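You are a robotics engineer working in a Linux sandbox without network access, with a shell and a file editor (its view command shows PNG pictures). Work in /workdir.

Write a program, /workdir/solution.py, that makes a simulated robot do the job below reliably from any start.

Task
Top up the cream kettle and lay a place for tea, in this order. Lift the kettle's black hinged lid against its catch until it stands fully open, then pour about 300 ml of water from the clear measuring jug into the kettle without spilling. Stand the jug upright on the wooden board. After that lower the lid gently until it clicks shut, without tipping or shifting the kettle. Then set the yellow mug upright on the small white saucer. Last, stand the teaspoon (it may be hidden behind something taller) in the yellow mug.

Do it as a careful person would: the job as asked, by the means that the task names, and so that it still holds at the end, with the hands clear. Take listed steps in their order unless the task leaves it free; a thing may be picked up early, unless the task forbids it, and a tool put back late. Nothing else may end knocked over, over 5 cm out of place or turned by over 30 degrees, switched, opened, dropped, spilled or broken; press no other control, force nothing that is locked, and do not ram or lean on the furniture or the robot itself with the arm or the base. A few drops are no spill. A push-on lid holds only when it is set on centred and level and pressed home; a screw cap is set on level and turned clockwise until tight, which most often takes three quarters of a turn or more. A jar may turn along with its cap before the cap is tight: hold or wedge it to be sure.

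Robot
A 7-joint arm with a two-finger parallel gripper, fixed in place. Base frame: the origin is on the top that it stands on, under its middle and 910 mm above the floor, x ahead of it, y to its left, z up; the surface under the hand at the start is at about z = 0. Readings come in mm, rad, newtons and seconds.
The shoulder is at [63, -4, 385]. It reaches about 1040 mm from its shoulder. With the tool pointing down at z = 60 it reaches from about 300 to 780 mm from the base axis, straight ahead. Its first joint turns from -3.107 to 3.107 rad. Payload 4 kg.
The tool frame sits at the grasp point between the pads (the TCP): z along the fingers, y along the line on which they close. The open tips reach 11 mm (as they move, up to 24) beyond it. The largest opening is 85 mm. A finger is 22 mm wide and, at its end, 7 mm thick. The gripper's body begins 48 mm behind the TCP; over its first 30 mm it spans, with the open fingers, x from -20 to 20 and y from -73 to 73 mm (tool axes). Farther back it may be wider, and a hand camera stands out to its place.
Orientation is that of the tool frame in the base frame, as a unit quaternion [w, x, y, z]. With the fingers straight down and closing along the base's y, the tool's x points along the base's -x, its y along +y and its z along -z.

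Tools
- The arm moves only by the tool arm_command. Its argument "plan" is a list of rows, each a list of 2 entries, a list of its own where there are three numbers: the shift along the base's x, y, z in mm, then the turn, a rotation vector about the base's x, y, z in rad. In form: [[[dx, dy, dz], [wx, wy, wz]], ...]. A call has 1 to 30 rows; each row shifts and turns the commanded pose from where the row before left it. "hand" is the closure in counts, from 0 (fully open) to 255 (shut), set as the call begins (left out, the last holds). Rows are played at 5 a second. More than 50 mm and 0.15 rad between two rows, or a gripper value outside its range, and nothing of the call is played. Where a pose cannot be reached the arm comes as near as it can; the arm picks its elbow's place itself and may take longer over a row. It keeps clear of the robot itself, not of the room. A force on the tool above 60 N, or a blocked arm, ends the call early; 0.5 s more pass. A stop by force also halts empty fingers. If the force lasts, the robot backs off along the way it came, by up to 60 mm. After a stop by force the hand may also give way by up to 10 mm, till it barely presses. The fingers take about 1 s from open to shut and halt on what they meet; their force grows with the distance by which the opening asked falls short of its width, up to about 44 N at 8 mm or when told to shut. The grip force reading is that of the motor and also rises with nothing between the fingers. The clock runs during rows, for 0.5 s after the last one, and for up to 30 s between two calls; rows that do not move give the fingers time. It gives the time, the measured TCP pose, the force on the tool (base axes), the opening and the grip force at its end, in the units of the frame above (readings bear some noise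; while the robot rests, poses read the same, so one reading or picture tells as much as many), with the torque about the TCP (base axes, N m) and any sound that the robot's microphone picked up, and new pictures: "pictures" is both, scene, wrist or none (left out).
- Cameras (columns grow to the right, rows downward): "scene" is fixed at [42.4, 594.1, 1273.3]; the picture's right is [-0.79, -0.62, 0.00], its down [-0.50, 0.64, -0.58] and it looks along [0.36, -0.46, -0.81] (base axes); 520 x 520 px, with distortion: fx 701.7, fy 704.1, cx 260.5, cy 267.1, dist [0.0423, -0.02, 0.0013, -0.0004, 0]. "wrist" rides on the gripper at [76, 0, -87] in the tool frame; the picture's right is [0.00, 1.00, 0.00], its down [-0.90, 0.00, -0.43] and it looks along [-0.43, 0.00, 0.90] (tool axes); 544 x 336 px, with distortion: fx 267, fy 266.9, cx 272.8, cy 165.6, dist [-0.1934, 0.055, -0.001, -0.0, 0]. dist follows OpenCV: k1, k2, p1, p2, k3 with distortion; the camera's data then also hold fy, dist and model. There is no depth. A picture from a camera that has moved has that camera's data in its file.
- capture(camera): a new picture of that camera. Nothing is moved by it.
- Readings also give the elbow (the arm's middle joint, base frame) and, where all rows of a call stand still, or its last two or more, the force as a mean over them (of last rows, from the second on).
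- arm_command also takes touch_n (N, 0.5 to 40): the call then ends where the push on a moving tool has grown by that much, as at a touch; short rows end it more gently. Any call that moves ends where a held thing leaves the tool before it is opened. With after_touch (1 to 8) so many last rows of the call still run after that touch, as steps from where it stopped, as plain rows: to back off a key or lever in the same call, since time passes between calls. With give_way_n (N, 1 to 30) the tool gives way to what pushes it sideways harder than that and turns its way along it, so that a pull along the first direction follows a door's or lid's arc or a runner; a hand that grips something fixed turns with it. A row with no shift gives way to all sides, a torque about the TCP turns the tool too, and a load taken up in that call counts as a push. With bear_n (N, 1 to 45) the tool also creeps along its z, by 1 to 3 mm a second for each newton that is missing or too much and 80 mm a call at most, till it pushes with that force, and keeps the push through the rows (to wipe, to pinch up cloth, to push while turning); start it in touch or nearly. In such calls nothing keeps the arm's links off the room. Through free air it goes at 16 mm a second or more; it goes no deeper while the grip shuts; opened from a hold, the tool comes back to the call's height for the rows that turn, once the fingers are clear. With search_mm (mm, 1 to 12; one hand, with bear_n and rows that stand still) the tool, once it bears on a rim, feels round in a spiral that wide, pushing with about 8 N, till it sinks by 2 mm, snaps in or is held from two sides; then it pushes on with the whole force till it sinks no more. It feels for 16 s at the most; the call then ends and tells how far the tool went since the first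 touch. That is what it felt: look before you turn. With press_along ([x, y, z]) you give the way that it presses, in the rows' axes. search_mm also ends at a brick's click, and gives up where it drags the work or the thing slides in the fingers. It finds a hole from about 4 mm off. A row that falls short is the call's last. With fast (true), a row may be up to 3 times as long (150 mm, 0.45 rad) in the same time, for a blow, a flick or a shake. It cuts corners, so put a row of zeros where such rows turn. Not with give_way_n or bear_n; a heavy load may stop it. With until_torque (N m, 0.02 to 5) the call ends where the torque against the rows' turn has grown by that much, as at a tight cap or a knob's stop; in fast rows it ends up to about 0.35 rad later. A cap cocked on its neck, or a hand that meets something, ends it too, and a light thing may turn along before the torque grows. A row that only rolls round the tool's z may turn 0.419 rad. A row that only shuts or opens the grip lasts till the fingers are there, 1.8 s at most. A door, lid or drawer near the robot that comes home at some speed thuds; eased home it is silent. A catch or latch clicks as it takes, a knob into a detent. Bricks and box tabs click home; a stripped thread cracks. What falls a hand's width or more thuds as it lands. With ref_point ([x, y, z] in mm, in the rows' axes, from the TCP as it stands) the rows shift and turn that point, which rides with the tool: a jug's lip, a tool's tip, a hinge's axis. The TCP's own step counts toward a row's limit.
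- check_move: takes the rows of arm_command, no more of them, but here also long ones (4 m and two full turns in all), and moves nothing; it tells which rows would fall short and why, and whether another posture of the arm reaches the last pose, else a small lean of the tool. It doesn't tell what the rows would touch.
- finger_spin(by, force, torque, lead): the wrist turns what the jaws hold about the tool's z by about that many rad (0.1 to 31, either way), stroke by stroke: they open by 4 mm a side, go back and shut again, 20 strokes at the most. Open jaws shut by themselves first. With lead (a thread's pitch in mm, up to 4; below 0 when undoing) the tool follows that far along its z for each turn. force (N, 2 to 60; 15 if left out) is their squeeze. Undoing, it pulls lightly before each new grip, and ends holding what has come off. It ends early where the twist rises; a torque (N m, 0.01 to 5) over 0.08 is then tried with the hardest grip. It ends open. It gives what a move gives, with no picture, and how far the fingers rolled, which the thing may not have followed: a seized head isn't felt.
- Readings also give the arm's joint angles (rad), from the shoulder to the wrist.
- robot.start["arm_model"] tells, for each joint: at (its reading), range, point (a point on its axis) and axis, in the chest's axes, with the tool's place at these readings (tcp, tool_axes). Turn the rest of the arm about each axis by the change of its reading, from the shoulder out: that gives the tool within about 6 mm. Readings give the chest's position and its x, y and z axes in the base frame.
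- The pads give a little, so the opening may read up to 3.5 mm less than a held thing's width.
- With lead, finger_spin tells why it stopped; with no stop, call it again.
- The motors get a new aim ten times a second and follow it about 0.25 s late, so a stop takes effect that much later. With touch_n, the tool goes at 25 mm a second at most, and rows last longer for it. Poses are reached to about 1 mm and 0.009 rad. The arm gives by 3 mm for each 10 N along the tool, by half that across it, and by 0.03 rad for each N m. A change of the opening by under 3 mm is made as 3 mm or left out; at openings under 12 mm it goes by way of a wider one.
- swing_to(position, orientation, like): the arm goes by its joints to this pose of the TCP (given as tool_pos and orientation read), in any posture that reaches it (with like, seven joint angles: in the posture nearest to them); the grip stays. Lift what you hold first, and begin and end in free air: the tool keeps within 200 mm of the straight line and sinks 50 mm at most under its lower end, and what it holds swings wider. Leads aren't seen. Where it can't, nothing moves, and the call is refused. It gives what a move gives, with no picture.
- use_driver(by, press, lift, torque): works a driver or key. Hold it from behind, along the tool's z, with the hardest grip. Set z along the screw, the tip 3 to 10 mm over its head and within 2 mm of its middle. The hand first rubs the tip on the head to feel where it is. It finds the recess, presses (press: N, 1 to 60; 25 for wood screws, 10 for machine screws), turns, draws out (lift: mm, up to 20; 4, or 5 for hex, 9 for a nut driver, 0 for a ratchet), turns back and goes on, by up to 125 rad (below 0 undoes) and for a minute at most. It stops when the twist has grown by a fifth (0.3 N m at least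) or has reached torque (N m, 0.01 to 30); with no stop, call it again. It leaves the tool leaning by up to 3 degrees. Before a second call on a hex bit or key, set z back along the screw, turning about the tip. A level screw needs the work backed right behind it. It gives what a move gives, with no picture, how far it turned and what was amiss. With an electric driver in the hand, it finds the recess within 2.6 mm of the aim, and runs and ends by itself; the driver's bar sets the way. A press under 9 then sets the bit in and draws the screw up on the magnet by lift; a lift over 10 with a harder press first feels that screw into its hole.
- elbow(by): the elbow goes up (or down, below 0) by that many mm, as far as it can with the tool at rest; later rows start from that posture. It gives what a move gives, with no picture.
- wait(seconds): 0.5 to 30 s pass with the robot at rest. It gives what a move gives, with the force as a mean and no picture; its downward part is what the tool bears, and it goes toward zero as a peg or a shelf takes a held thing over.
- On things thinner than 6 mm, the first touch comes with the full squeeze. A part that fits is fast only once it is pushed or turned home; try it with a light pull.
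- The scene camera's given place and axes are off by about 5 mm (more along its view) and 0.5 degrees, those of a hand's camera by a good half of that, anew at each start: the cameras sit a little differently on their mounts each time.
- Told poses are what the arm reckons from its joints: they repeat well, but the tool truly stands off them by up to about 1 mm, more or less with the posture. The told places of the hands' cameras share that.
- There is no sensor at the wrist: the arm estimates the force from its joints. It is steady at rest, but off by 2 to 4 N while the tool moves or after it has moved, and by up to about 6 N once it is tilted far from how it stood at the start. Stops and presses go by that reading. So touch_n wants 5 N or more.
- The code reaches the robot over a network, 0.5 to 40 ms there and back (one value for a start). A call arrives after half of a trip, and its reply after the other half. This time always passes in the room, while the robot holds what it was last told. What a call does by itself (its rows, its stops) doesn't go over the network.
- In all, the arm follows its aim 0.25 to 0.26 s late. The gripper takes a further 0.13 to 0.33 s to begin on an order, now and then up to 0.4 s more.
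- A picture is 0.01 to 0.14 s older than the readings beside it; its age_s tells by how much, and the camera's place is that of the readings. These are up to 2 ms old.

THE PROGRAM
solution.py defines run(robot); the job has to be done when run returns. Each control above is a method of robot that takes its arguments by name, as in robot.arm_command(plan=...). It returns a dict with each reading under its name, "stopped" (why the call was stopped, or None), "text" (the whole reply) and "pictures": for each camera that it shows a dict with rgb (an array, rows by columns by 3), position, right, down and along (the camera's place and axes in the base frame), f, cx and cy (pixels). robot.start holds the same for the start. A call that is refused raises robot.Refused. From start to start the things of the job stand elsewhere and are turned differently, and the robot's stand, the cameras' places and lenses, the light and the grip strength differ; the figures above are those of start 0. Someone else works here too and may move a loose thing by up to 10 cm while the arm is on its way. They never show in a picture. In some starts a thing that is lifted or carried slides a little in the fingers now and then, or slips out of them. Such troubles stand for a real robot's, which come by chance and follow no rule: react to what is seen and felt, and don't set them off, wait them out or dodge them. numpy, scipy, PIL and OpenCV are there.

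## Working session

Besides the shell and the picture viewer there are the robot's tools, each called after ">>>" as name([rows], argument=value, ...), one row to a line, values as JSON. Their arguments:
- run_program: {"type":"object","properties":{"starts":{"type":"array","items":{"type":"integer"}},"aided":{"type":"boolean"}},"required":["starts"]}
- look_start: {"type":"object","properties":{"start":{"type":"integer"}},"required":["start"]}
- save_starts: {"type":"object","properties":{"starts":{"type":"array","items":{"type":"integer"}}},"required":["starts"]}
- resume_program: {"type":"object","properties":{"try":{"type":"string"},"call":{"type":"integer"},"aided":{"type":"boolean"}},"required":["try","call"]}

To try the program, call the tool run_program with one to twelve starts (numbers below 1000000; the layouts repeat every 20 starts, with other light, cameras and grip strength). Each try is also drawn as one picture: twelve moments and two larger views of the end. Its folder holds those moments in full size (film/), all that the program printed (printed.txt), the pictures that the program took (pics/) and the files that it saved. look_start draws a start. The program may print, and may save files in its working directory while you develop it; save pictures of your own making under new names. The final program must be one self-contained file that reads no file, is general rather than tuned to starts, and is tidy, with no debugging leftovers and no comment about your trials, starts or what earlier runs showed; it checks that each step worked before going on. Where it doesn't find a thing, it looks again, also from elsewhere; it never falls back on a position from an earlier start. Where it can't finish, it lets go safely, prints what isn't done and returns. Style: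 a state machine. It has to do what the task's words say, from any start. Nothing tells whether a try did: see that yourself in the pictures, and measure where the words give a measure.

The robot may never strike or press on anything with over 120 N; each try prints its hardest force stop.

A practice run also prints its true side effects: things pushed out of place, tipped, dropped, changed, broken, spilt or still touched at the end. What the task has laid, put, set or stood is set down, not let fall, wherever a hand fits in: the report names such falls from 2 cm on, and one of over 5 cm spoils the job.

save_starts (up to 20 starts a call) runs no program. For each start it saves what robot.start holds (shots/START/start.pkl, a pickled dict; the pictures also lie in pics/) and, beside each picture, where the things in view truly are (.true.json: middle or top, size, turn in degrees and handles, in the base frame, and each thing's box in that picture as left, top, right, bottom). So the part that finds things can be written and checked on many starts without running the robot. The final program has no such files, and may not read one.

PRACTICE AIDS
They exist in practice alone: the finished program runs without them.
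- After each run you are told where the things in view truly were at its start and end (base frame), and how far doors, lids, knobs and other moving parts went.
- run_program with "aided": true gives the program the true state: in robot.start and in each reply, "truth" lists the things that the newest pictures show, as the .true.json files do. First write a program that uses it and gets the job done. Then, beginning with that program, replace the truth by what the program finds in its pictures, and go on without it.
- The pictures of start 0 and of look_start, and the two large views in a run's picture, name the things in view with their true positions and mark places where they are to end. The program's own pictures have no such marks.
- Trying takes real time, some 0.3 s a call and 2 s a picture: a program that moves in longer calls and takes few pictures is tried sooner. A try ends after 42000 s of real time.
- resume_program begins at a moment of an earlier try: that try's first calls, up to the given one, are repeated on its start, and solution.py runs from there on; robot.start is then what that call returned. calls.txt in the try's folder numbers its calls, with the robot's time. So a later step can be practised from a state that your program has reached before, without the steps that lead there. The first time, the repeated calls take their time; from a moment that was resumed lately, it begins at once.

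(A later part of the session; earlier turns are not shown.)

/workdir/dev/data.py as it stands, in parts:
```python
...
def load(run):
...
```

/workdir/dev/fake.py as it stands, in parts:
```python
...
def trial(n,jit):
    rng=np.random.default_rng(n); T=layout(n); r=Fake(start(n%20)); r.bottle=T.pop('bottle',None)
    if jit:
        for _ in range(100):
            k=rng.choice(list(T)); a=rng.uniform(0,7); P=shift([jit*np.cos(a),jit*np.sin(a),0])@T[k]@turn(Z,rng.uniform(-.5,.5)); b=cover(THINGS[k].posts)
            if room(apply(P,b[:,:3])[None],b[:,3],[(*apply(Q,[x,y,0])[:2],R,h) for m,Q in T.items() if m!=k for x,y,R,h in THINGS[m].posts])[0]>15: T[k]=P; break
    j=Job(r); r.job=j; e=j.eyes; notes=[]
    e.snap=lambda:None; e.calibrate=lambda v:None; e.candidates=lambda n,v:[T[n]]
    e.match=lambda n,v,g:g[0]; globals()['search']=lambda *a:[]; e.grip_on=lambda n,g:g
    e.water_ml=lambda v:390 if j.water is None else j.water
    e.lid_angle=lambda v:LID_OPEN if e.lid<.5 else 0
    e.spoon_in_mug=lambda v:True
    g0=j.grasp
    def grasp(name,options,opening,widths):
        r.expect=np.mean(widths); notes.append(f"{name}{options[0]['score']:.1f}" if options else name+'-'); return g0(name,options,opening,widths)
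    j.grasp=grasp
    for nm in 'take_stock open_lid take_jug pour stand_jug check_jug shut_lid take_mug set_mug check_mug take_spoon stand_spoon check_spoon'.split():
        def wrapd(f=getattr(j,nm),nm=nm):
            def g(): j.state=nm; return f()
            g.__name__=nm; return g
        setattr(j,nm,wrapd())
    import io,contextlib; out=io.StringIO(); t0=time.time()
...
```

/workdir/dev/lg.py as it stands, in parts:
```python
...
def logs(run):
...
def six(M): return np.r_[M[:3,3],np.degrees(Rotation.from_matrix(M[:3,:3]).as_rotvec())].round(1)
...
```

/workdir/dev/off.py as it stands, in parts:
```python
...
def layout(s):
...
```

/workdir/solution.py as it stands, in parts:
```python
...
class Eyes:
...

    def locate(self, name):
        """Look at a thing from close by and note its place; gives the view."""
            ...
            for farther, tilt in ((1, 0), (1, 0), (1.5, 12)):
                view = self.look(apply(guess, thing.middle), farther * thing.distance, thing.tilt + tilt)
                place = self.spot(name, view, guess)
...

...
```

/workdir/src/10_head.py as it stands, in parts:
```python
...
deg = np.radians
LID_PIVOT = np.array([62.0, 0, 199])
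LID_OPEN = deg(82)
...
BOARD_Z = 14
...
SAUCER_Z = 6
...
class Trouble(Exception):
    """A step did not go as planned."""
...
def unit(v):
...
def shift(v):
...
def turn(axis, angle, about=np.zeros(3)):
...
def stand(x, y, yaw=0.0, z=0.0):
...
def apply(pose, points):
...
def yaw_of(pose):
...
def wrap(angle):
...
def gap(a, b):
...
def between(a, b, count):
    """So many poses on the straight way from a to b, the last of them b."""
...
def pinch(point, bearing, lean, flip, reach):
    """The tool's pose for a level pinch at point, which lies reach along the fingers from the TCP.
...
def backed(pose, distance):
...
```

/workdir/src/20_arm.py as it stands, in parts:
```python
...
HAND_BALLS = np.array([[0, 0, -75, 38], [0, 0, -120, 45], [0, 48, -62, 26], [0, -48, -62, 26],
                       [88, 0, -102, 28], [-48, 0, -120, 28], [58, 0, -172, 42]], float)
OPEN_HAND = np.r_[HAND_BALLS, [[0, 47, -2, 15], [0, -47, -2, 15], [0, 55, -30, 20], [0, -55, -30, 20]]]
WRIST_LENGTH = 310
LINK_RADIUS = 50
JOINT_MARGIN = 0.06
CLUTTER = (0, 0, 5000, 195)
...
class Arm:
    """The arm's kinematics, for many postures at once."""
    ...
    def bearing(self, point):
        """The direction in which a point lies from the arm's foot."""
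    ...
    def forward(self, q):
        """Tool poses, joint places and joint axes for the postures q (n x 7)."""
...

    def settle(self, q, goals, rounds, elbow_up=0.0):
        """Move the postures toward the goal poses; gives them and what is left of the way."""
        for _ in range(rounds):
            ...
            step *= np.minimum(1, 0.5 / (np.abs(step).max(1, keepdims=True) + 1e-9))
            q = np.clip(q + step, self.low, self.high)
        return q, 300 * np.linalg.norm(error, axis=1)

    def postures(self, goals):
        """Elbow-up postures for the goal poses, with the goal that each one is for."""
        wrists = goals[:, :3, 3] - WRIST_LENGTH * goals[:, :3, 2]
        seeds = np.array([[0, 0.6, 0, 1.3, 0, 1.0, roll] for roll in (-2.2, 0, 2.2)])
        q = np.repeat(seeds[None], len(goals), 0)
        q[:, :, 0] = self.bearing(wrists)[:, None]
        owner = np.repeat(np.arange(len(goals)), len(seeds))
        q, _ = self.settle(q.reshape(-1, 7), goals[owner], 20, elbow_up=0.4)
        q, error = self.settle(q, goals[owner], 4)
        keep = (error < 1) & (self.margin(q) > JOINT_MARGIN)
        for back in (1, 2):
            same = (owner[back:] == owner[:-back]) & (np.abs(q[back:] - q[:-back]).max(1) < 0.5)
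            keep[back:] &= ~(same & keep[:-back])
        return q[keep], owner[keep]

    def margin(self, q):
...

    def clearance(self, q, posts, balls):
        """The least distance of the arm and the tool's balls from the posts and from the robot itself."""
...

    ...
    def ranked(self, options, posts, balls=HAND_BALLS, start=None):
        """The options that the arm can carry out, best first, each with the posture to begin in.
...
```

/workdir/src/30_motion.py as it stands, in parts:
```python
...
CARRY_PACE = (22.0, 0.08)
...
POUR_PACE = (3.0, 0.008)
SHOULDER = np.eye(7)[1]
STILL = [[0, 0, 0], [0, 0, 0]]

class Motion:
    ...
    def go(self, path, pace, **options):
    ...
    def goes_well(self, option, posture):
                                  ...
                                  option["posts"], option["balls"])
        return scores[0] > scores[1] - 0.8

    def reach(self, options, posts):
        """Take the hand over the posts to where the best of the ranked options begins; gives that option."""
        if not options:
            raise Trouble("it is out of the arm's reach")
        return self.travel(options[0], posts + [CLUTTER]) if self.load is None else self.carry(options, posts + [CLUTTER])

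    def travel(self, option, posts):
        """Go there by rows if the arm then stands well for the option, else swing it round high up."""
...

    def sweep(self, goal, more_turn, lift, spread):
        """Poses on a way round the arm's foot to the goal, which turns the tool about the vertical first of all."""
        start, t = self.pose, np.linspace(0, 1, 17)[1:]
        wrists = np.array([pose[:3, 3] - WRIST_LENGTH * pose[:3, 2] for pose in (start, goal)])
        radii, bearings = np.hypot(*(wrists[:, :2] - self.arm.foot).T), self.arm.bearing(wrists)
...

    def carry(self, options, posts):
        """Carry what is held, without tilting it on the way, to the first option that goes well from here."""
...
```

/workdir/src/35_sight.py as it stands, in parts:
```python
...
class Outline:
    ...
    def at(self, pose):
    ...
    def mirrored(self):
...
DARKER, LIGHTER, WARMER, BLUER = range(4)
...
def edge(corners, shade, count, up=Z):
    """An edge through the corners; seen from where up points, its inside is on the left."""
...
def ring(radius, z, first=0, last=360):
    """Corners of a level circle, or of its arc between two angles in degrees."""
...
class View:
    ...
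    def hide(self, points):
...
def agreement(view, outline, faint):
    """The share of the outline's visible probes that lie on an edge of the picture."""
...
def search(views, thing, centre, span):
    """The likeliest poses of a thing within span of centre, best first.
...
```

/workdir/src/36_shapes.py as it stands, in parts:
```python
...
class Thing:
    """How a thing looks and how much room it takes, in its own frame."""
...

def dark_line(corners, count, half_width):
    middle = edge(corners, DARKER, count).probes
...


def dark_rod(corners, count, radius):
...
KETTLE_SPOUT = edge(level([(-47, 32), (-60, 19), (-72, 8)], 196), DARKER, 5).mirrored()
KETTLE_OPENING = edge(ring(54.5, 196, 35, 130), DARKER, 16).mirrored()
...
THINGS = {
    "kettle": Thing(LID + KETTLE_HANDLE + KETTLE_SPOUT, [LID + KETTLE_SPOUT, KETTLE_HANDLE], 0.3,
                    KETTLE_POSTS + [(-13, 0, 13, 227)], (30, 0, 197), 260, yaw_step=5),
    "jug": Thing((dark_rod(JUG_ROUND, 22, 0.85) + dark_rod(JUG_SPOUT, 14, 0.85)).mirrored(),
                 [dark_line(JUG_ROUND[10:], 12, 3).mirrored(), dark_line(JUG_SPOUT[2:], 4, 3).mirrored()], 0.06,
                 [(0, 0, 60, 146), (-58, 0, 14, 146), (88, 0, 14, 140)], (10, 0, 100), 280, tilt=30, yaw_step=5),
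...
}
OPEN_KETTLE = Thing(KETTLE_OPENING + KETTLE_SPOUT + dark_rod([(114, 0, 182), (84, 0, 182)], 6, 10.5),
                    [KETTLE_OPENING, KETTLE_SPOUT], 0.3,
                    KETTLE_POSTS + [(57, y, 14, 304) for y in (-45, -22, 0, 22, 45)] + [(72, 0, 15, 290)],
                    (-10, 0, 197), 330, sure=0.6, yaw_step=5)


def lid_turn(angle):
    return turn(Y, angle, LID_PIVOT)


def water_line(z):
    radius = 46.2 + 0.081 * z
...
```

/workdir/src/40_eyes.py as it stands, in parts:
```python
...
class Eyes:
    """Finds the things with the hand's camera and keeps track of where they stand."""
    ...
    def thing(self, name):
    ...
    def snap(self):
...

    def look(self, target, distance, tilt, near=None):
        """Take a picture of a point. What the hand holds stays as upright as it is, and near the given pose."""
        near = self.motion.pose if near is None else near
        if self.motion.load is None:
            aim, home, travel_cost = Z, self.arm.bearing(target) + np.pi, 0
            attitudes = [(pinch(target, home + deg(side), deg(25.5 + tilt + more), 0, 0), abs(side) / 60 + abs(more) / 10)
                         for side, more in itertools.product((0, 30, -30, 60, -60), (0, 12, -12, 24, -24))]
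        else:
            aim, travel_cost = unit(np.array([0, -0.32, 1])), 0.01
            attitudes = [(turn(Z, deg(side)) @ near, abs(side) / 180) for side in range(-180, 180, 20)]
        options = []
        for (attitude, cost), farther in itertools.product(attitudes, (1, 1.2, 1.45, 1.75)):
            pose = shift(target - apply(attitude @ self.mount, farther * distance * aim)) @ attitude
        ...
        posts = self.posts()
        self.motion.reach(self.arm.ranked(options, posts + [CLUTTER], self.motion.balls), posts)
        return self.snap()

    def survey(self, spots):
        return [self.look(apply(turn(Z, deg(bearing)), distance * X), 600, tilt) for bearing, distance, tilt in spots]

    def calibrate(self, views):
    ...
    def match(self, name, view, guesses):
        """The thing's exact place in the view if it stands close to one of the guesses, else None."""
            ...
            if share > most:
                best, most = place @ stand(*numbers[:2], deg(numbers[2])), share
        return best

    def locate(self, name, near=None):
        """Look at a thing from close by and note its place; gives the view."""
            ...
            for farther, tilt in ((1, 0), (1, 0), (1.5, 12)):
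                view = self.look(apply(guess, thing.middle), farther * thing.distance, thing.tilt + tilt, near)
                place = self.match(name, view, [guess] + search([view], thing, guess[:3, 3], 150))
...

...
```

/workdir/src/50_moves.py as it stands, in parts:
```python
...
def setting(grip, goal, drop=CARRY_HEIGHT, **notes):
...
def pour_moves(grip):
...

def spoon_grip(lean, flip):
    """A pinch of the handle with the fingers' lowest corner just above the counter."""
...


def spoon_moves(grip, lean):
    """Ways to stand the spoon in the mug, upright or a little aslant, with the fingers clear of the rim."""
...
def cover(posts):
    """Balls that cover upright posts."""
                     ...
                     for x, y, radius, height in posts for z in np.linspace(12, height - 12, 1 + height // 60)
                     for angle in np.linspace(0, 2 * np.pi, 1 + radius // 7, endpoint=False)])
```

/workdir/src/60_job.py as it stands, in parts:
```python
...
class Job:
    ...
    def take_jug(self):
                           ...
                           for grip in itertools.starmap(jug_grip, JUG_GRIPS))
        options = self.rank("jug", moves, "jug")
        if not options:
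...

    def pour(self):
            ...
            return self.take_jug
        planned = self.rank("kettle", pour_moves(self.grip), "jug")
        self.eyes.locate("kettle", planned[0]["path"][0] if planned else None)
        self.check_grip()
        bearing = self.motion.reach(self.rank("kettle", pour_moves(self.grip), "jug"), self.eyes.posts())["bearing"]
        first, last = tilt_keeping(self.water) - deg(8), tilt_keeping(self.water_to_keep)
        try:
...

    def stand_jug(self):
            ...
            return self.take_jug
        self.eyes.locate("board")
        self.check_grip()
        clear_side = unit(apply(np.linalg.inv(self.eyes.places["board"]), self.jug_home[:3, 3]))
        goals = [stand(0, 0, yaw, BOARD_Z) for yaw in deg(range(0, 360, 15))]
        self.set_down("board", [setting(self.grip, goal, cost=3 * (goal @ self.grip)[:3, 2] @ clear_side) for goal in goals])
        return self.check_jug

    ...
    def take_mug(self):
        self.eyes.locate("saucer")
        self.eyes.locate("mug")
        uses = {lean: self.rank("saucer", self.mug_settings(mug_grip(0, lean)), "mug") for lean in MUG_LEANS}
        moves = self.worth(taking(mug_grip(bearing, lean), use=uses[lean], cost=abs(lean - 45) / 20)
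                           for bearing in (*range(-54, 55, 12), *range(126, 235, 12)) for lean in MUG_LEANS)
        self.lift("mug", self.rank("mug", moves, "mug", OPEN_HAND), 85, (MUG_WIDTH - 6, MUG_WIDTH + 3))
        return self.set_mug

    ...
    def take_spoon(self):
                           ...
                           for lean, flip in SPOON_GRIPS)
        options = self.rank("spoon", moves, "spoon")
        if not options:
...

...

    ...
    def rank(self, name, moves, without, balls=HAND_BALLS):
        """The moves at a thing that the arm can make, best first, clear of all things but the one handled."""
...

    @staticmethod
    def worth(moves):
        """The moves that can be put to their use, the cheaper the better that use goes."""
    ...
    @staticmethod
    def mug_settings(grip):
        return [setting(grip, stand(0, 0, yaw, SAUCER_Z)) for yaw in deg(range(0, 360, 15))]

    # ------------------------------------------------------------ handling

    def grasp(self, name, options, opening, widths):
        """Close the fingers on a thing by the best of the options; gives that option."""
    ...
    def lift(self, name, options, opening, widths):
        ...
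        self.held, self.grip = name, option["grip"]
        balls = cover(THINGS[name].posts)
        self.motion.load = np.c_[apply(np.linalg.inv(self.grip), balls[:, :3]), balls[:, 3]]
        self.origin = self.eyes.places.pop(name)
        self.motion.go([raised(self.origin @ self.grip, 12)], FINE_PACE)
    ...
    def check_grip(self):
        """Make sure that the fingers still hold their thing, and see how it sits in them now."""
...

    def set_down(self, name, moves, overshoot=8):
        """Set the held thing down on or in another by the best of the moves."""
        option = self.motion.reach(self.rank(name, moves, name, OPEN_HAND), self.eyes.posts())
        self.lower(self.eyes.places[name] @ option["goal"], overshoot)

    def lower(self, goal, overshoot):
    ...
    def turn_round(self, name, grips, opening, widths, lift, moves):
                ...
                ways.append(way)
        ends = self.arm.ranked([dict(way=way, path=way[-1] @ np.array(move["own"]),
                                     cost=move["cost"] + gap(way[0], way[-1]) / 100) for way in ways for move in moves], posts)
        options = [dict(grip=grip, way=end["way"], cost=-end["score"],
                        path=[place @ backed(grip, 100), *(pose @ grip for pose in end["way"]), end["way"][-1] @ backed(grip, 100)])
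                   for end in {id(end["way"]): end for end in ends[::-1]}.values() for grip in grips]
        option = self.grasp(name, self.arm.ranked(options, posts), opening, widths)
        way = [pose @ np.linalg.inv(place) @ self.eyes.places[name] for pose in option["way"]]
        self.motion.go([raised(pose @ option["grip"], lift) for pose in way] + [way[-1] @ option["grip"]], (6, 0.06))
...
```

```bash
cd /workdir && cat > dev/ed.py <<'E'
def sub(f,a,b,n=1):
    f={'H':'src/10_head.py','A':'src/20_arm.py','O':'src/30_motion.py','V':'src/35_sight.py','S':'src/36_shapes.py','E':'src/40_eyes.py','M':'src/50_moves.py','J':'src/60_job.py'}.get(f,f)
    s=open(f).read(); assert a in s,(f,a); open(f,'w').write(s.replace(a,b) if n==0 else s.replace(a,b,n))
E
python3 - <<'E'
exec(open('dev/ed.py').read())
sub('S','''OPEN_KETTLE = Thing(KETTLE_OPENING + KETTLE_SPOUT + dark_rod([(114, 0, 182), (84, 0, 182)], 6, 10.5),
                    [KETTLE_OPENING, KETTLE_SPOUT], 0.3,
''','''OPEN_KETTLE = Thing(KETTLE_OPENING + KETTLE_SPOUT + dark_rod([(114, 0, 182), (84, 0, 182)], 6, 10.5)
                    + edge(ring(59, 196, 50, 133), DARKER, 12).mirrored().at(lid_turn(LID_OPEN)),
                    [KETTLE_OPENING, KETTLE_SPOUT], 0.3,
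''')
sub('S','''def lid_turn(angle):
    return turn(Y, angle, LID_PIVOT)


''','')
sub('S','''def dark_line(''','''def lid_turn(angle):
    return turn(Y, angle, LID_PIVOT)


def dark_line(''')
sub('E','''place @ stand(*numbers[:2], deg(numbers[2])), share
''','''place @ stand(*numbers[:2], deg(numbers[2])), share + 0.05
''')
sub('E','''        near = self.motion.pose if near is None else near
        if self.motion.load is None:
            aim, home, travel_cost = Z, self.arm.bearing(target) + np.pi, 0
''','''        near, load = self.motion.pose if near is None else near, self.motion.load
        if load is None:
            aims, home, travel_cost = [Z], self.arm.bearing(target) + np.pi, 0
''')
sub('E','''            aim, travel_cost = unit(np.array([0, -0.32, 1])), 0.01
''','''            aims, travel_cost = unit(np.array([[0, -0.32, 1], [np.copysign(0.55, -load[:, 1].mean()), -0.05, 1]])), 0.005
''')
sub('E','''        for (attitude, cost), farther in itertools.product(attitudes, (1, 1.2, 1.45, 1.75)):''','''        for (attitude, cost), aim, farther in itertools.product(attitudes, aims, (1, 1.2, 1.45, 1.75, 2.1)):''')
sub('E','''        self.motion.reach(self.arm.ranked(options, posts + [CLUTTER], self.motion.balls), posts)
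        return self.snap()
''','''        self.motion.reach(self.arm.ranked(options, posts + [CLUTTER], self.motion.balls), posts)
        view = self.snap()
        if load is not None:
            view.hide(apply(view.tool, load[:, :3]))
        return view
''')
sub('O','''        return scores[0] > scores[1] - 0.8
''','''        return scores[0] > scores[1] - 0.8 and ("use" not in option or np.abs(posture - option["posture"]).max() < 1)
''')
sub('O','''    def sweep(self, goal, more_turn, lift, spread):
        """Poses on a way round the arm's foot to the goal, which turns the tool about the vertical first of all."""
        start, t = self.pose, np.linspace(0, 1, 17)[1:]
''','''    def sweep(self, start, goal, more_turn, lift, spread):
        """Poses on a way round the arm's foot to the goal, which turns the tool about the vertical first of all."""
        t = np.linspace(0, 1, 17)[1:]
''')
s=open('src/30_motion.py').read(); i=s.index('    def carry(self')
open('src/30_motion.py','w').write(s[:i]+'''    def way_to_carry(self, posture, options, posts, balls):
        """The first option that goes well once a thing is carried to it untilted, and the poses on the way; or None."""
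        start = self.arm.forward(posture[None])[0][0]
        ways = list(itertools.product((0, 2 * np.pi, -2 * np.pi), (0, 60, 130), (0, -70, 70)))
        for option in list({id(option["path"]): option for option in options}.values())[:12]:
            sweeps = [dict(path=self.sweep(start, option["path"][0], *way), cost=(way[1] + abs(way[2])) / 80) for way in ways]
            for sweep in self.arm.ranked(sweeps, posts, balls, posture)[:3]:
                if self.arm.ranked([option], option["posts"], option["balls"], sweep["last"]):
                    return option, sweep["path"]
        return None

    def carry(self, options, posts):
        way = self.way_to_carry(self.joints, options, posts, self.balls)
        if not way:
            raise Trouble("no way to carry it was found")
        self.go(way[1], CARRY_PACE)
        return way[0]


''')
sub('M','''                     for angle in np.linspace(0, 2 * np.pi, 1 + radius // 7, endpoint=False)])
''','''                     for angle in np.linspace(0, 2 * np.pi, 1 + radius // 7, endpoint=False)])


def load_of(name, grip):
    """Balls in the tool frame that cover a held thing."""
    balls = cover(THINGS[name].posts)
    return np.c_[apply(np.linalg.inv(grip), balls[:, :3]), balls[:, 3]]
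''')
sub('J','''        balls = cover(THINGS[name].posts)
        self.motion.load = np.c_[apply(np.linalg.inv(self.grip), balls[:, :3]), balls[:, 3]]
''','''        self.motion.load = load_of(name, self.grip)
''')
sub('J','''    @staticmethod
    def worth(moves):''','''    def leading_on(self, name, options, count=1):
        """The best few of the ranked takings after which the thing can be carried on to its use."""
        posts = self.eyes.posts(name) + [CLUTTER]
        good = (option for option in options[:20] if self.motion.way_to_carry(
            option["last"], option["use"], posts, np.r_[HAND_BALLS, load_of(name, option["grip"])]))
        return list(itertools.islice(good, count))

    @staticmethod
    def worth(moves):''')
sub('J','options = self.rank("jug", moves, "jug")','options = self.leading_on("jug", self.rank("jug", moves, "jug"))')
sub('J','options = self.rank("spoon", moves, "spoon")','options = self.leading_on("spoon", self.rank("spoon", moves, "spoon"))')
sub('J','''        self.lift("mug", self.rank("mug", moves, "mug", OPEN_HAND), 85,''','''        self.lift("mug", self.leading_on("mug", self.rank("mug", moves, "mug", OPEN_HAND)), 85,''')
sub('J','''        ends = self.arm.ranked([dict(way=way, path=way[-1] @ np.array(move["own"]),
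                                     cost=move["cost"] + gap(way[0], way[-1]) / 100) for way in ways for move in moves], posts)
        options = [dict(grip=grip, way=end["way"], cost=-end["score"],
                        path=[place @ backed(grip, 100), *(pose @ grip for pose in end["way"]), end["way"][-1] @ backed(grip, 100)])
                   for end in {id(end["way"]): end for end in ends[::-1]}.values() for grip in grips]
        option = self.grasp(name, self.arm.ranked(options, posts), opening, widths)
''','''        ends = self.arm.ranked([dict(move, way=way, path=way[-1] @ np.array(move["own"]),
                                     cost=move["cost"] + gap(way[0], way[-1]) / 100) for way in ways for move in moves], posts)
        options = [dict(grip=grip, way=end["way"], cost=-end["score"],
                        path=[place @ backed(grip, 100), *(pose @ grip for pose in end["way"]), end["way"][-1] @ backed(grip, 100)])
                   for end in {id(end["way"]): end for end in ends[::-1]}.values() for grip in grips]
        useful = (option for option in self.arm.ranked(options, posts)[:20]
                  if self.leading_on(name, [end for end in ends if end["way"] is option["way"]]))
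        option = self.grasp(name, list(itertools.islice(useful, 1)), opening, widths)
''')
sub('dev/fake.py',"e.snap=lambda:None;","e.snap=lambda:type('V',(),dict(tool=np.eye(4),hide=lambda s,p:0))();")
E
cat > dev/t.py <<'E'
exec(open('/workdir/dev/lg.py').read())
e=Eyes.__new__(Eyes); e.places={}; e.lid=LID_OPEN
K=None
for l in logs('009_start4'):
    K=l['poses'].get('kettle',K)
    if 'locate:kettle' in l['tag'] and l['lid']>.7:
        v=l['view']; c=search([v],OPEN_KETTLE,K[:3,3],150); r=e.match('kettle',v,c); r2=e.match('kettle',v,[K])
        f=lambda r: None if r is None else (*six(np.linalg.inv(K)@r)[[0,1,5]].tolist(),float(agreement(v,OPEN_KETTLE.outline.at(r),.05).round(2)))
        print(l['n'],apply(np.linalg.inv(K),v.camera[:3,3]).round(),f(r),f(r2))
E
python3 dev/t.py; export OMP_NUM_THREADS=1 OPENBLAS_NUM_THREADS=1; time python3 dev/fake.py 0 20
```

```text
26 [ 11.   0. 531.] (1.0, 1.2, -0.2, 0.67) (1.0, 1.2, -0.2, 0.67)
40 [157. 142. 462.] (2.8, 1.2, -1.8, 0.67) (2.8, 1.1, -1.8, 0.67)
42 [158. 142. 463.] (2.7, 1.2, -2.1, 0.69) (2.6, 1.2, -2.0, 0.69)
44 [227. 213. 594.] (0.4, 2.7, 1.1, 0.67) (0.2, 2.6, 1.1, 0.69)
59 [-215.   81.  446.] (-2.8, 0.9, -0.1, 0.77) (-2.8, 1.0, -1.5, 0.75)
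62 [-234.   45.  445.] (-3.2, 0.7, -1.1, 0.72) (-3.1, 0.7, -1.1, 0.72)
64 [-99.  61. 445.] (-1.2, 0.2, -0.8, 0.67) (-1.0, 0.2, -0.8, 0.67)
66 [-202.  102.  568.] (-3.2, 1.4, 1.3, 0.67) (-3.0, 1.4, 1.3, 0.67)
69 [-122.   55.  445.] (-2.8, 0.7, 170.4, 0.68) (-2.1, 0.7, 1.4, 0.7)
71 [-124.   55.  445.] None (-1.2, 0.8, 0.1, 0.74)
73 [-183.  212.  568.] (-0.7, 4.3, -0.3, 0.83) (-0.7, 4.2, -0.3, 0.85)
76 [-348.   63.  447.] None None
78 [-348.   66.  446.] None None
80 [-260.  134.  569.] (-76.4, -140.8, -11.8, 0.63) None
83 [-192.  -86.  497.] (-3.2, -0.3, -1.8, 0.64) (-3.1, -0.3, -1.7, 0.64)
85 [-239. -142.  443.] (-2.9, -0.5, 1.4, 0.67) (-1.8, -0.0, 0.5, 0.7)
87 [-273.   29.  568.] None (-0.7, 1.2, 1.3, 0.81)
90 [-140.  -20.  447.] (-3.5, 0.1, -179.6, 0.61) (-2.3, -0.2, -1.5, 0.77)
92 [-140.  -20.  445.] (-3.5, -0.0, 175.7, 0.64) (-2.0, -0.4, -1.3, 0.67)
94 [-225.  100.  568.] (-3.9, 1.6, 2.0, 0.68) (-3.8, 1.5, 1.9, 0.68)
97 [-113.   56.  446.] (-2.6, 0.4, 2.0, 0.72) (-2.4, 0.5, 1.8, 0.72)
99 [-129.  115.  446.] (-1.1, 2.6, 0.4, 0.65) (-1.1, 2.6, 0.4, 0.67)
101 [-124.  136.  567.] None (-0.0, 3.4, -2.0, 0.66)
0 done 1 t142 cpu48 sw1 bottle kettle3.9 jug- jug- jug- jug- jug- jug- jug- {"take_jug: it is out of the arm's reach": 7, 'Not done: pour the water, stand the jug on the board, shut the lid, set the mug on the saucer, stand the spoon in the mug': 1}
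1 done 6 t362 cpu8 sw1 bottle(29, 'stand_jug', array([325., 317., 305.]), array([ 0.2, -0.8, -0.6])) kettle3.7 jug11.9 jug8.0 kettle3.8 mug8.1 spoon12.0 spoon8.1 
2 done 6 t351 cpu7 sw0 bottle kettle3.9 jug11.9 jug8.0 kettle3.9 mug8.1 spoon7.9 {'stand_jug: no way to carry it was found': 1}
3 done 6 t312 cpu17 sw0 bottle kettle3.9 jug9.8 jug5.8 kettle3.9 mug8.1 spoon7.2 
4 done 6 t310 cpu5 sw1 bottle kettle3.9 jug6.4 kettle3.9 mug8.1 spoon6.6 
5 done 6 t302 cpu5 sw2 bottle kettle3.9 jug6.9 kettle3.9 mug8.1 spoon7.8 
6 done 6 t331 cpu9 sw1 bottle(41, 'take_jug', array([421.,  99., 431.]), array([ 0.5,  0.3, -0.8])) kettle3.9 jug11.4 jug7.5 kettle3.9 mug8.1 spoon8.1 
7 done 1 t148 cpu49 sw2 bottle(45, 'take_jug', array([263., 242., 376.]), array([ 0.6,  0.1, -0.8])) kettle3.9 jug- jug- jug- jug- jug- jug- jug- {"take_jug: it is out of the arm's reach": 7, 'Not done: pour the water, stand the jug on the board, shut the lid, set the mug on the saucer, stand the spoon in the mug': 1}
8 done 6 t318 cpu6 sw0 bottle(45, 'take_stock', array([356., -93., 489.]), array([ 0.4, -0.1, -0.9])) kettle3.9 jug12.0 jug8.0 kettle3.9 mug8.1 spoon8.0 
9 done 6 t368 cpu7 sw2 bottle kettle3.9 jug10.2 jug6.3 kettle3.8 mug8.1 spoon7.9 spoon6.9 
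10 done 1 t140 cpu39 sw0 bottle(48, 'take_stock', array([356., -95., 489.]), array([ 0.4, -0.1, -0.9])) kettle3.9 jug- jug- jug- jug- jug- jug- jug- {"take_jug: it is out of the arm's reach": 7, 'Not done: pour the water, stand the jug on the board, shut the lid, set the mug on the saucer, stand the spoon in the mug': 1}
11 done 1 t170 cpu8 sw1 bottle(12, 'take_jug', array([183., 602., 398.]), array([ 0.7,  0. , -0.7])) kettle3.9 jug9.3 jug5.5 {'pour: no way to carry it was found': 7, 'Not done: pour the water, stand the jug on the board, shut the lid, set the mug on the saucer, stand the spoon in the mug': 1}
12 done 1 t151 cpu8 sw0 bottle kettle3.9 jug11.1 jug7.8 {'pour: no way to carry it was found': 7, 'Not done: pour the water, stand the jug on the board, shut the lid, set the mug on the saucer, stand the spoon in the mug': 1}
13 done 6 t349 cpu6 sw3 bottle kettle3.9 jug11.7 jug7.7 kettle3.9 mug8.1 spoon5.6 
14 done 6 t372 cpu9 sw2 bottle kettle3.8 jug12.0 jug7.7 kettle3.6 mug8.1 spoon12.0 spoon8.1 
15 done 6 t375 cpu8 sw1 bottle kettle3.9 jug7.5 jug6.6 kettle3.9 mug8.1 spoon12.0 spoon8.1 
16 done 6 t352 cpu5 sw3 bottle kettle3.9 jug11.0 jug7.1 kettle3.9 mug8.1 spoon7.0 
17 done 6 t353 cpu8 sw1 bottle(11, 'stand_jug', array([280., 229., 306.]), array([ 0.4, -0.7, -0.6])) kettle3.7 jug11.8 jug7.9 kettle3.8 mug8.1 spoon10.4 spoon7.8 
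18 done 6 t348 cpu5 sw4 bottle kettle3.9 jug11.6 jug7.6 kettle3.9 mug8.1 spoon8.1 
19 done 1 t146 cpu59 sw1 bottle kettle3.9 jug- jug- jug- jug- jug- jug- jug- {"take_jug: it is out of the arm's reach": 7, 'Not done: pour the water, stand the jug on the board, shut the lid, set the mug on the saucer, stand the spoon in the mug': 1}
real	3m1.191s
user	5m15.375s
sys	0m0.087s
```

```bash
cd /workdir && python3 - <<'E'
exec(open('dev/ed.py').read())
sub('A','''    def settle(self, q, goals, rounds, elbow_up=0.0):
''','''    def settle(self, q, goals, rounds, elbow_up=0.0, slack=0.0):
''')
sub('A','q = np.clip(q + step, self.low, self.high)','q = np.clip(q + step, self.low - slack, self.high + slack)')
s=open('src/20_arm.py').read(); i=s.index('    def postures('); j=s.index('    def clearance(')
open('src/20_arm.py','w').write(s[:i]+'''    def postures(self, goals):
        """Elbow-up postures for the goal poses, with the wrist bent either way, and the goal that each is for."""
        q = np.tile([0, 0.6, 0, 1.3, 0, 1.0, 0], (len(goals), 1))
        q[:, 0] = self.bearing(goals[:, :3, 3] - WRIST_LENGTH * goals[:, :3, 2])
        q, _ = self.settle(q, goals, 24, elbow_up=0.4, slack=10 * WRIST_ROLLS)
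        owner = np.tile(np.arange(len(goals)), 2)
        q, error = self.settle(wrap(np.r_[q, q * (1 - 2 * WRIST_BEND) + np.pi * WRIST_ROLLS]), goals[owner], 4)
        keep = (error < 1) & (self.margin(q) > JOINT_MARGIN)
        return q[keep], owner[keep]

    def margin(self, q):
        """How far the joints are from their limits, and the wrist from lying straight."""
        return np.minimum(np.minimum(q - self.low, self.high - q).min(-1), np.abs(q @ WRIST_BEND) - 0.08)

'''+s[j:])
sub('A','WRIST_LENGTH = 310\n','SHOULDER, WRIST_BEND, WRIST_ROLLS = np.eye(7)[1], np.eye(7)[5], np.eye(7)[4] + np.eye(7)[6]\nWRIST_LENGTH = 310\n')
sub('O','SHOULDER = np.eye(7)[1]\n','')
sub('O','''    def reach(self, options, posts):
''','''    def handiest(self, options):
        """The ranked options, with those moved forward that begin in a posture like the present one."""
        def worth(option):
            bent_over = (option["posture"] @ WRIST_BEND) * (self.joints @ WRIST_BEND) < 0
            return option["score"] - bent_over - 0.3 * np.abs(option["posture"] - self.joints).max()
        return sorted(options, key=worth, reverse=True)

    def reach(self, options, posts):
''')
sub('O','''        return self.travel(options[0], posts + [CLUTTER]) if self.load is None else self.carry(options, posts + [CLUTTER])
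''','''        options, posts = self.handiest(options), posts + [CLUTTER]
        return self.travel(options[0], posts) if self.load is None else self.carry(options, posts)
''')
sub('O','''        for option in list({id(option["path"]): option for option in options}.values())[:12]:
''','''        for option in [option for option in options if (option["posture"] @ WRIST_BEND) * (posture @ WRIST_BEND) > 0][:10]:
''')
s=open('src/40_eyes.py').read(); i=s.index('    def look('); j=s.index('    def survey(')
open('src/40_eyes.py','w').write(s[:i]+'''    def viewpoints(self, target, distance, attitudes, aims):
        """Poses that have the target in line with one of the camera's aims, each with a cost."""
        for (attitude, cost), aim, farther in itertools.product(attitudes, aims, (1, 1.2, 1.45, 1.75, 2.1)):
            yield shift(target - apply(attitude @ self.mount, farther * distance * aim)) @ attitude, cost + 8 * (farther - 1)

    def look(self, target, distance, tilt):
        """Take a picture of a point from so far away, and so many degrees off the vertical."""
        if self.motion.load is not None:
            return self.peek(target, distance)
        home, posts = self.arm.bearing(target) + np.pi, self.posts()
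        attitudes = [(pinch(target, home + deg(side), deg(25.5 + tilt + more), 0, 0), abs(side) / 60 + abs(more) / 10)
                     for side, more in itertools.product((0, 30, -30, 60, -60), (0, 12, -12, 24, -24))]
        options = [dict(path=[pose], cost=cost) for pose, cost in self.viewpoints(target, distance, attitudes, [Z])]
        self.motion.reach(self.arm.ranked(options, posts + [CLUTTER], OPEN_HAND), posts)
        return self.snap()

    def peek(self, target, distance):
        """Take a picture of a point past what the hand holds, which stays as upright as it is."""
        now, load = self.motion.pose, self.motion.load
        attitudes = [(turn(Z, deg(side)) @ now, abs(side) / 60) for side in range(-120, 121, 15)]
        aims = unit(np.array([[0, -0.32, 1], [np.copysign(0.55, -load[:, 1].mean()), -0.05, 1]]))
        options = self.arm.ranked([dict(path=between(now, pose, 6), cost=cost + gap(now, pose) / 200)
                                   for pose, cost in self.viewpoints(target, distance, attitudes, aims)],
                                  self.posts() + [CLUTTER], self.motion.balls, self.motion.joints)
        if options:
            self.motion.go(options[0]["path"], CARRY_PACE)
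        view = self.snap()
        view.hide(apply(view.tool, load[:, :3]))
        return view

'''+s[j:])
sub('E','def locate(self, name, near=None):','def locate(self, name):')
sub('E','thing.tilt + tilt, near)','thing.tilt + tilt)')
sub('J','''        planned = self.rank("kettle", pour_moves(self.grip), "jug")
        self.eyes.locate("kettle", planned[0]["path"][0] if planned else None)
        self.check_grip()
        bearing = self.motion.reach(self.rank("kettle", pour_moves(self.grip), "jug"), self.eyes.posts())["bearing"]
''','''        bearing = self.bring("kettle", pour_moves)["bearing"]
''')
sub('J','''        self.eyes.locate("board")
        self.check_grip()
        clear_side = unit(apply(np.linalg.inv(self.eyes.places["board"]), self.jug_home[:3, 3]))
        goals = [stand(0, 0, yaw, BOARD_Z) for yaw in deg(range(0, 360, 15))]
        self.set_down("board", [setting(self.grip, goal, cost=3 * (goal @ self.grip)[:3, 2] @ clear_side) for goal in goals])
''','''        self.set_down("board", self.jug_settings)
''')
sub('J','''        self.eyes.locate("saucer")
        self.check_grip()
        self.set_down("saucer", self.mug_settings(self.grip))
''','''        self.set_down("saucer", mug_settings)
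''')
sub('J','''        self.eyes.locate("mug")
        self.check_grip()
        self.set_down("mug", spoon_moves(self.grip, self.lean), overshoot=0)
''','''        self.set_down("mug", lambda grip: spoon_moves(grip, self.lean), overshoot=0)
''')
sub('J','self.mug_settings(mug_grip','mug_settings(mug_grip')
sub('J','''    @staticmethod
    def mug_settings(grip):
        return [setting(grip, stand(0, 0, yaw, SAUCER_Z)) for yaw in deg(range(0, 360, 15))]
''','''    def jug_settings(self, grip):
        """Ways to stand the jug on the board, best with the hand on the side where the jug stood free before."""
        clear_side = unit(apply(np.linalg.inv(self.eyes.places["board"]), self.jug_home[:3, 3]))
        goals = [stand(0, 0, yaw, BOARD_Z) for yaw in deg(range(0, 360, 15))]
        return [setting(grip, goal, cost=3 * (goal @ grip)[:3, 2] @ clear_side) for goal in goals]
''')
sub('M','''def spoon_grip(''','''def mug_settings(grip):
    return [setting(grip, stand(0, 0, yaw, SAUCER_Z)) for yaw in deg(range(0, 360, 15))]


def spoon_grip(''')
sub('J','''    def set_down(self, name, moves, overshoot=8):
        """Set the held thing down on or in another by the best of the moves."""
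        option = self.motion.reach(self.rank(name, moves, name, OPEN_HAND), self.eyes.posts())
        self.lower(self.eyes.places[name] @ option["goal"], overshoot)
''','''    def bring(self, name, moves, without=None, balls=HAND_BALLS):
        """Carry the held thing to another, look at both, and go to where the best move for the grip begins."""
        self.check_grip()
        self.motion.reach(self.rank(name, moves(self.grip), without, balls), self.eyes.posts())
        self.eyes.locate(name)
        self.check_grip()
        return self.motion.reach(self.rank(name, moves(self.grip), without, balls), self.eyes.posts())

    def set_down(self, name, moves, overshoot=8):
        """Set the held thing down on or in another."""
        goal = self.bring(name, moves, name, OPEN_HAND)["goal"]
        self.lower(self.eyes.places[name] @ goal, overshoot)
''')
sub('J','good = (option for option in options[:20] if','good = (option for option in self.motion.handiest(options)[:20] if')
E
export OMP_NUM_THREADS=1 OPENBLAS_NUM_THREADS=1; time python3 dev/fake.py 0 20 | sed 's/array//g' | cut -c1-260
```

```text
0 done 6 t367 cpu7 sw3 bottle kettle3.9 jug10.2 jug6.3 kettle3.8 mug7.1 spoon12.0 spoon8.1 
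1 done 6 t362 cpu7 sw5 bottle(35, 'take_jug', ([327., 416., 392.]), ([ 0.8,  0. , -0.6])) kettle3.6 jug11.9 jug7.9 kettle3.7 mug8.1 spoon12.0 spoon8.1 
2 done 6 t292 cpu4 sw3 bottle(22, 'take_jug', ([363.,  99., 120.]), ([ 0. ,  0.9, -0.4])) kettle3.9 jug7.3 kettle3.9 mug8.0 spoon7.2 
3 done 2 t155 cpu3 sw0 bottle kettle3.9 jug11.1 jug5.6 {'stand_jug: no way to carry it was found': 7, 'Not done: stand the jug on the board, shut the lid, set the mug on the saucer, stand the spoon in the mug': 1}
4 done 6 t282 cpu5 sw1 bottle kettle3.9 jug5.8 kettle3.9 mug8.1 spoon4.9 
5 done 6 t301 cpu4 sw2 bottle kettle3.9 jug6.0 kettle3.9 mug7.9 spoon7.8 
6 done 6 t297 cpu5 sw3 bottle(2, 'take_jug', ([409.,  88., 427.]), ([ 0.5,  0.2, -0.8])) kettle3.9 jug7.5 kettle3.9 mug8.1 spoon7.4 
7 done 6 t366 cpu7 sw4 bottle kettle3.9 jug10.9 jug6.9 kettle3.8 mug8.1 spoon11.9 spoon8.1 
8 done 6 t330 cpu6 sw3 bottle(45, 'take_stock', ([356., -93., 489.]), ([ 0.4, -0.1, -0.9])) kettle3.9 jug12.0 jug6.8 kettle3.9 mug8.1 spoon6.7 
9 done 1 t120 cpu2 sw1 bottle(48, 'pour', ([470., -83.,   0.]), ([ 0.2,  0.8, -0.5])) kettle3.9 jug7.3 {'pour: no way to carry it was found': 7, 'Not done: pour the water, stand the jug on the board, shut the lid, set the mug on the saucer, stand the spoon in 
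10 done 6 t327 cpu6 sw2 bottle(48, 'take_stock', ([356., -95., 489.]), ([ 0.4, -0.1, -0.9])) kettle3.9 jug11.1 jug7.1 kettle3.9 mug8.1 spoon7.2 
11 done 6 t339 cpu7 sw3 bottle(24, 'take_spoon', ([311., 627., 190.]), ([ 0.7, -0.1, -0.7])) kettle3.4 jug10.8 jug6.8 kettle2.8 mug7.1 spoon12.0 spoon8.1 
12 done 6 t319 cpu6 sw3 bottle kettle3.9 jug5.9 kettle3.9 mug8.1 spoon9.9 spoon8.1 
13 done 6 t334 cpu6 sw2 bottle kettle3.9 jug11.4 jug7.4 kettle3.9 mug8.1 spoon5.0 
14 done 6 t324 cpu6 sw3 bottle kettle3.6 jug5.7 kettle3.5 mug8.1 spoon12.0 spoon8.1 
15 done 6 t307 cpu6 sw2 bottle kettle3.9 jug6.1 kettle3.9 mug7.6 spoon11.6 spoon8.1 
16 done 6 t328 cpu6 sw2 bottle kettle3.9 jug11.6 jug7.7 kettle3.9 mug8.0 spoon5.4 
17 done 6 t362 cpu8 sw1 bottle(25, 'stand_jug', ([ 329., -290.,  300.]), ([ 0.5,  0.8, -0.4])) kettle3.6 jug11.8 jug6.6 kettle3.8 mug8.1 spoon10.4 spoon7.8 
18 done 6 t330 cpu6 sw3 bottle kettle3.9 jug11.8 jug7.7 kettle3.9 mug7.6 spoon8.1 
19 done 6 t304 cpu6 sw2 bottle kettle3.9 jug6.8 kettle3.9 mug8.1 spoon12.0 spoon8.1 
real	1m0.532s
user	1m52.310s
sys	0m0.153s
```

```bash
cd /workdir && cat > dev/t.py <<'E'
exec(open('/workdir/dev/off.py').read())
for s in range(20):
    T=layout(s); f=lambda k:(T[k][:2,3].round().astype(int).tolist() if k in T else None)
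    b=T.get('bottle')
    print(s,'bottle',f('bottle'),{k:round(gap(b,T[k])) for k in ('jug','board','spoon','mug','saucer','kettle')} if b is not None else '', 'jug',f('jug'),'board',f('board'),'kettle',f('kettle'),round(np.degrees(yaw_of(T['kettle']))))
E
python3 dev/t.py; python3 - <<'E'
import cv2,numpy as np
ims=[cv2.resize(cv2.imread(f'/workdir/shots/{s}/pics/000_scene.png'),None,fx=.75,fy=.75,interpolation=cv2.INTER_AREA) for s in (1,2,6,7,11,17)]
cv2.imwrite('/workdir/view/a.png',np.vstack([np.hstack(ims[:3]),np.hstack(ims[3:])]))
E
```

```text
0 bottle [193, -274] {'jug': 433, 'board': 236, 'spoon': 660, 'mug': 427, 'saucer': 635, 'kettle': 483} jug [366, 123] board [380, -130] kettle [610, -30] 90
1 bottle [243, -224] {'jug': 441, 'board': 236, 'spoon': 682, 'mug': 462, 'saucer': 609, 'kettle': 551} jug [377, 196] board [430, -80] kettle [686, 103] -75
2 bottle [293, -224] {'jug': 440, 'board': 249, 'spoon': 591, 'mug': 445, 'saucer': 609, 'kettle': 526} jug [460, 183] board [476, -55] kettle [714, 91] -92
3 bottle None  jug [446, 89] board [380, -130] kettle [629, -27] -89
4 bottle [243, -274] {'jug': 515, 'board': 259, 'spoon': 670, 'mug': 433, 'saucer': 609, 'kettle': 483} jug [459, 194] board [453, -122] kettle [660, -30] 90
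5 bottle None  jug [367, 135] board [480, -80] kettle [710, 20] 90
6 bottle [243, -224] {'jug': 451, 'board': 199, 'spoon': 666, 'mug': 444, 'saucer': 609, 'kettle': 540} jug [378, 206] board [363, -65] kettle [690, 79] 102
7 bottle [193, -224] {'jug': 402, 'board': 236, 'spoon': 693, 'mug': 441, 'saucer': 609, 'kettle': 483} jug [327, 155] board [380, -80] kettle [610, 20] 90
8 bottle [293, -224] {'jug': 428, 'board': 268, 'spoon': 613, 'mug': 448, 'saucer': 610, 'kettle': 508} jug [444, 176] board [506, -62] kettle [724, 45] -94
9 bottle [243, -224] {'jug': 422, 'board': 239, 'spoon': 728, 'mug': 443, 'saucer': 600, 'kettle': 483} jug [417, 161] board [420, -64] kettle [660, 20] 90
10 bottle [193, -224] {'jug': 431, 'board': 236, 'spoon': 625, 'mug': 454, 'saucer': 615, 'kettle': 461} jug [388, 161] board [380, -80] kettle [628, -70] 90
11 bottle [401, -128] {'jug': 579, 'board': 245, 'spoon': 682, 'mug': 453, 'saucer': 608, 'kettle': 499} jug [248, 431] board [411, 117] kettle [470, 367] -37
12 bottle None  jug [403, 145] board [430, -80] kettle [663, 31] -89
13 bottle None  jug [518, 272] board [310, -61] kettle [669, -46] 97
14 bottle None  jug [401, 227] board [374, -53] kettle [693, 62] -77
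15 bottle None  jug [287, 124] board [380, -80] kettle [621, 76] -90
16 bottle None  jug [470, 228] board [430, -16] kettle [685, 45] 95
17 bottle [293, -274] {'jug': 473, 'board': 236, 'spoon': 644, 'mug': 429, 'saucer': 609, 'kettle': 531} jug [477, 162] board [480, -130] kettle [714, 49] -81
18 bottle None  jug [472, 265] board [397, -70] kettle [685, 26] 96
19 bottle None  jug [366, 171] board [395, -79] kettle [594, -17] -92
```

View /workdir/view/a.png

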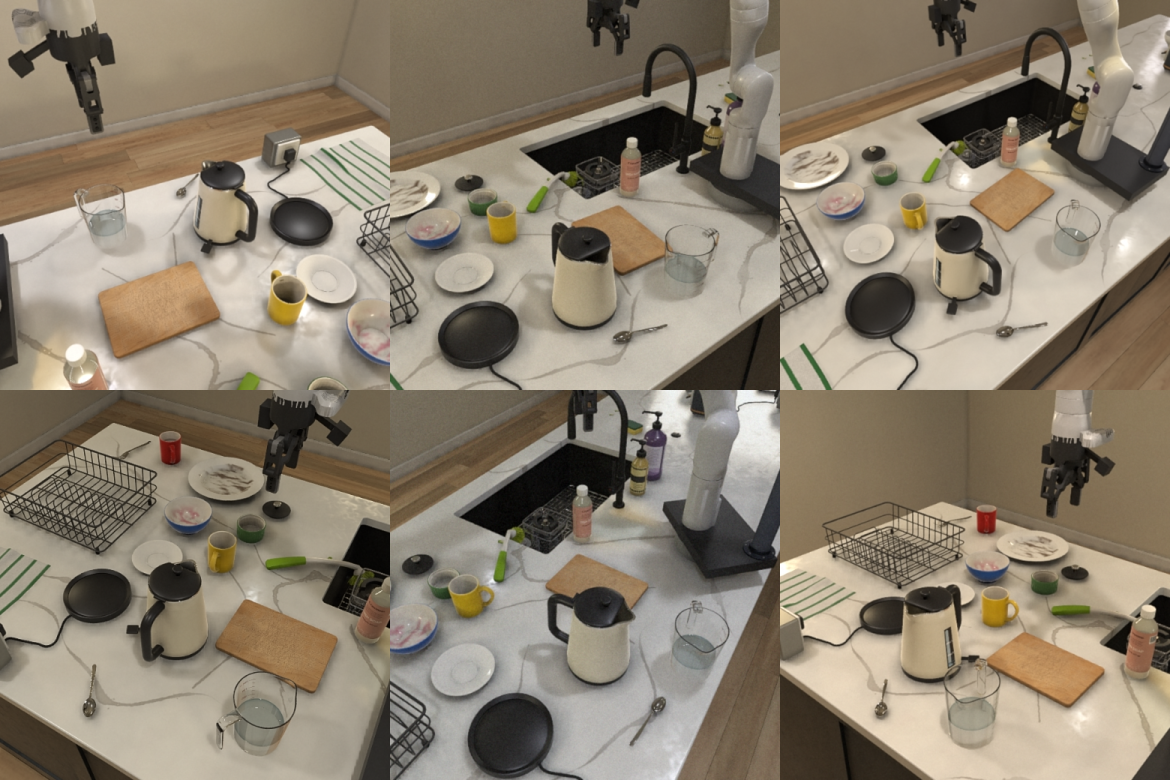

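```bash
cd /workdir && cat > dev/t.py <<'E'
exec(open('/workdir/dev/off.py').read())
def ray(s,u,v):
    p=start(s)['pictures']['scene']; d=unit(np.array(p['right'])*(u-p['cx'])/p['f']+np.array(p['down'])*(v-p['cy'])/p['f']+np.array(p['along'])); return np.array(p['position']),d
def at(s,u,v,z): o,d=ray(s,u,v); return o+d*(z-o[2])/d[2]
for s,(x0,y0),base,top,tip in ((2,(390,0),(685,172),(670,45),(648,95)),(6,(780,0),(1060,135),(1045,30),(1027,70)),(11,(390,390),(619,505),None,None)):
    f=lambda p:((p[0]-x0)/.75,(p[1]-y0)/.75)
    print(s,'base',at(s,*f(base),0).round(),'bottle',layout(s)['bottle'][:2,3])
    if top:
        for z in (300,350,400,450): print('  ',z,at(s,*f(top),z).round(),at(s,*f(tip),z-130).round())
A=Arm(start(0))
for s in range(20):
    T=layout(s); print(s,{k:(round(np.degrees(A.bearing(v[:3,3]))),round(np.hypot(*(v[:2,3]-A.foot)))) for k,v in T.items()})
E
python3 dev/t.py
```

```text
2 base [  47. -198.    0.] bottle [ 293. -224.]
   300 [-215. -571.  300.] [ -29. -484.  170.]
   350 [ -98. -461.  350.] [  56. -398.  220.]
   400 [  20. -351.  400.] [ 140. -313.  270.]
   450 [ 137. -241.  450.] [ 225. -228.  320.]
6 base [ -37. -218.    0.] bottle [ 243. -224.]
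   300 [-201. -527.  300.] [ -80. -492.  170.]
   350 [ -98. -436.  350.] [  -4. -420.  220.]
   400 [   5. -345.  400.] [  71. -348.  270.]
   450 [ 108. -254.  450.] [ 147. -276.  320.]
11 base [ 234. -275.    0.] bottle [ 401. -128.]
0 {'kettle': (-3, 551), 'jug': (22, 329), 'mug': (-22, 603), 'saucer': (-17, 804), 'spoon': (27, 581), 'board': (-22, 345), 'bottle': (-64, 305)}
1 {'kettle': (9, 634), 'jug': (32, 372), 'mug': (-18, 679), 'saucer': (-13, 810), 'spoon': (27, 682), 'board': (-12, 378), 'bottle': (-51, 289)}
2 {'kettle': (8, 660), 'jug': (25, 440), 'mug': (-22, 727), 'saucer': (-12, 859), 'spoon': (22, 647), 'board': (-8, 419), 'bottle': (-44, 323)}
3 {'kettle': (-3, 570), 'jug': (13, 396), 'mug': (-32, 701), 'saucer': (-17, 775), 'spoon': (23, 566), 'board': (-22, 345)}
4 {'kettle': (-3, 601), 'jug': (26, 443), 'mug': (-22, 662), 'saucer': (-16, 823), 'spoon': (21, 660), 'board': (-17, 411), 'bottle': (-56, 329)}
5 {'kettle': (2, 650), 'jug': (24, 335), 'mug': (-16, 697), 'saucer': (-12, 859), 'spoon': (27, 688), 'board': (-11, 427)}
6 {'kettle': (7, 635), 'jug': (33, 379), 'mug': (-16, 652), 'saucer': (-13, 810), 'spoon': (27, 667), 'board': (-12, 310), 'bottle': (-51, 289)}
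7 {'kettle': (2, 550), 'jug': (30, 309), 'mug': (-25, 630), 'saucer': (-14, 761), 'spoon': (22, 684), 'board': (-14, 330), 'bottle': (-59, 260)}
8 {'kettle': (4, 665), 'jug': (25, 422), 'mug': (-21, 728), 'saucer': (-11, 856), 'spoon': (23, 662), 'board': (-8, 450), 'bottle': (-44, 323)}
9 {'kettle': (2, 600), 'jug': (24, 391), 'mug': (-15, 643), 'saucer': (-13, 804), 'spoon': (23, 753), 'board': (-10, 365), 'bottle': (-51, 289)}
10 {'kettle': (-7, 572), 'jug': (26, 365), 'mug': (-20, 626), 'saucer': (-12, 762), 'spoon': (18, 629), 'board': (-14, 330), 'bottle': (-59, 260)}
11 {'kettle': (42, 550), 'jug': (66, 470), 'mug': (9, 731), 'saucer': (24, 810), 'spoon': (58, 652), 'board': (18, 370), 'bottle': (-21, 364)}
12 {'kettle': (3, 604), 'jug': (23, 372), 'mug': (-21, 680), 'saucer': (-13, 810), 'spoon': (25, 762), 'board': (-12, 378)}
13 {'kettle': (-4, 610), 'jug': (31, 532), 'mug': (-20, 682), 'saucer': (-13, 810), 'spoon': (21, 647), 'board': (-14, 257)}
14 {'kettle': (6, 636), 'jug': (34, 409), 'mug': (-25, 678), 'saucer': (-13, 810), 'spoon': (29, 672), 'board': (-10, 318)}
15 {'kettle': (8, 566), 'jug': (29, 258), 'mug': (-19, 585), 'saucer': (-14, 761), 'spoon': (29, 595), 'board': (-14, 330)}
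16 {'kettle': (4, 626), 'jug': (29, 469), 'mug': (-16, 706), 'saucer': (-12, 859), 'spoon': (26, 742), 'board': (-2, 370)}
17 {'kettle': (4, 656), 'jug': (21, 447), 'mug': (-19, 695), 'saucer': (-15, 871), 'spoon': (19, 684), 'board': (-17, 439), 'bottle': (-50, 360)}
18 {'kettle': (2, 626), 'jug': (33, 489), 'mug': (-14, 612), 'saucer': (-12, 816), 'spoon': (26, 669), 'board': (-12, 344)}
19 {'kettle': (-2, 534), 'jug': (29, 351), 'mug': (-23, 659), 'saucer': (-13, 861), 'spoon': (21, 648), 'board': (-13, 344)}
```

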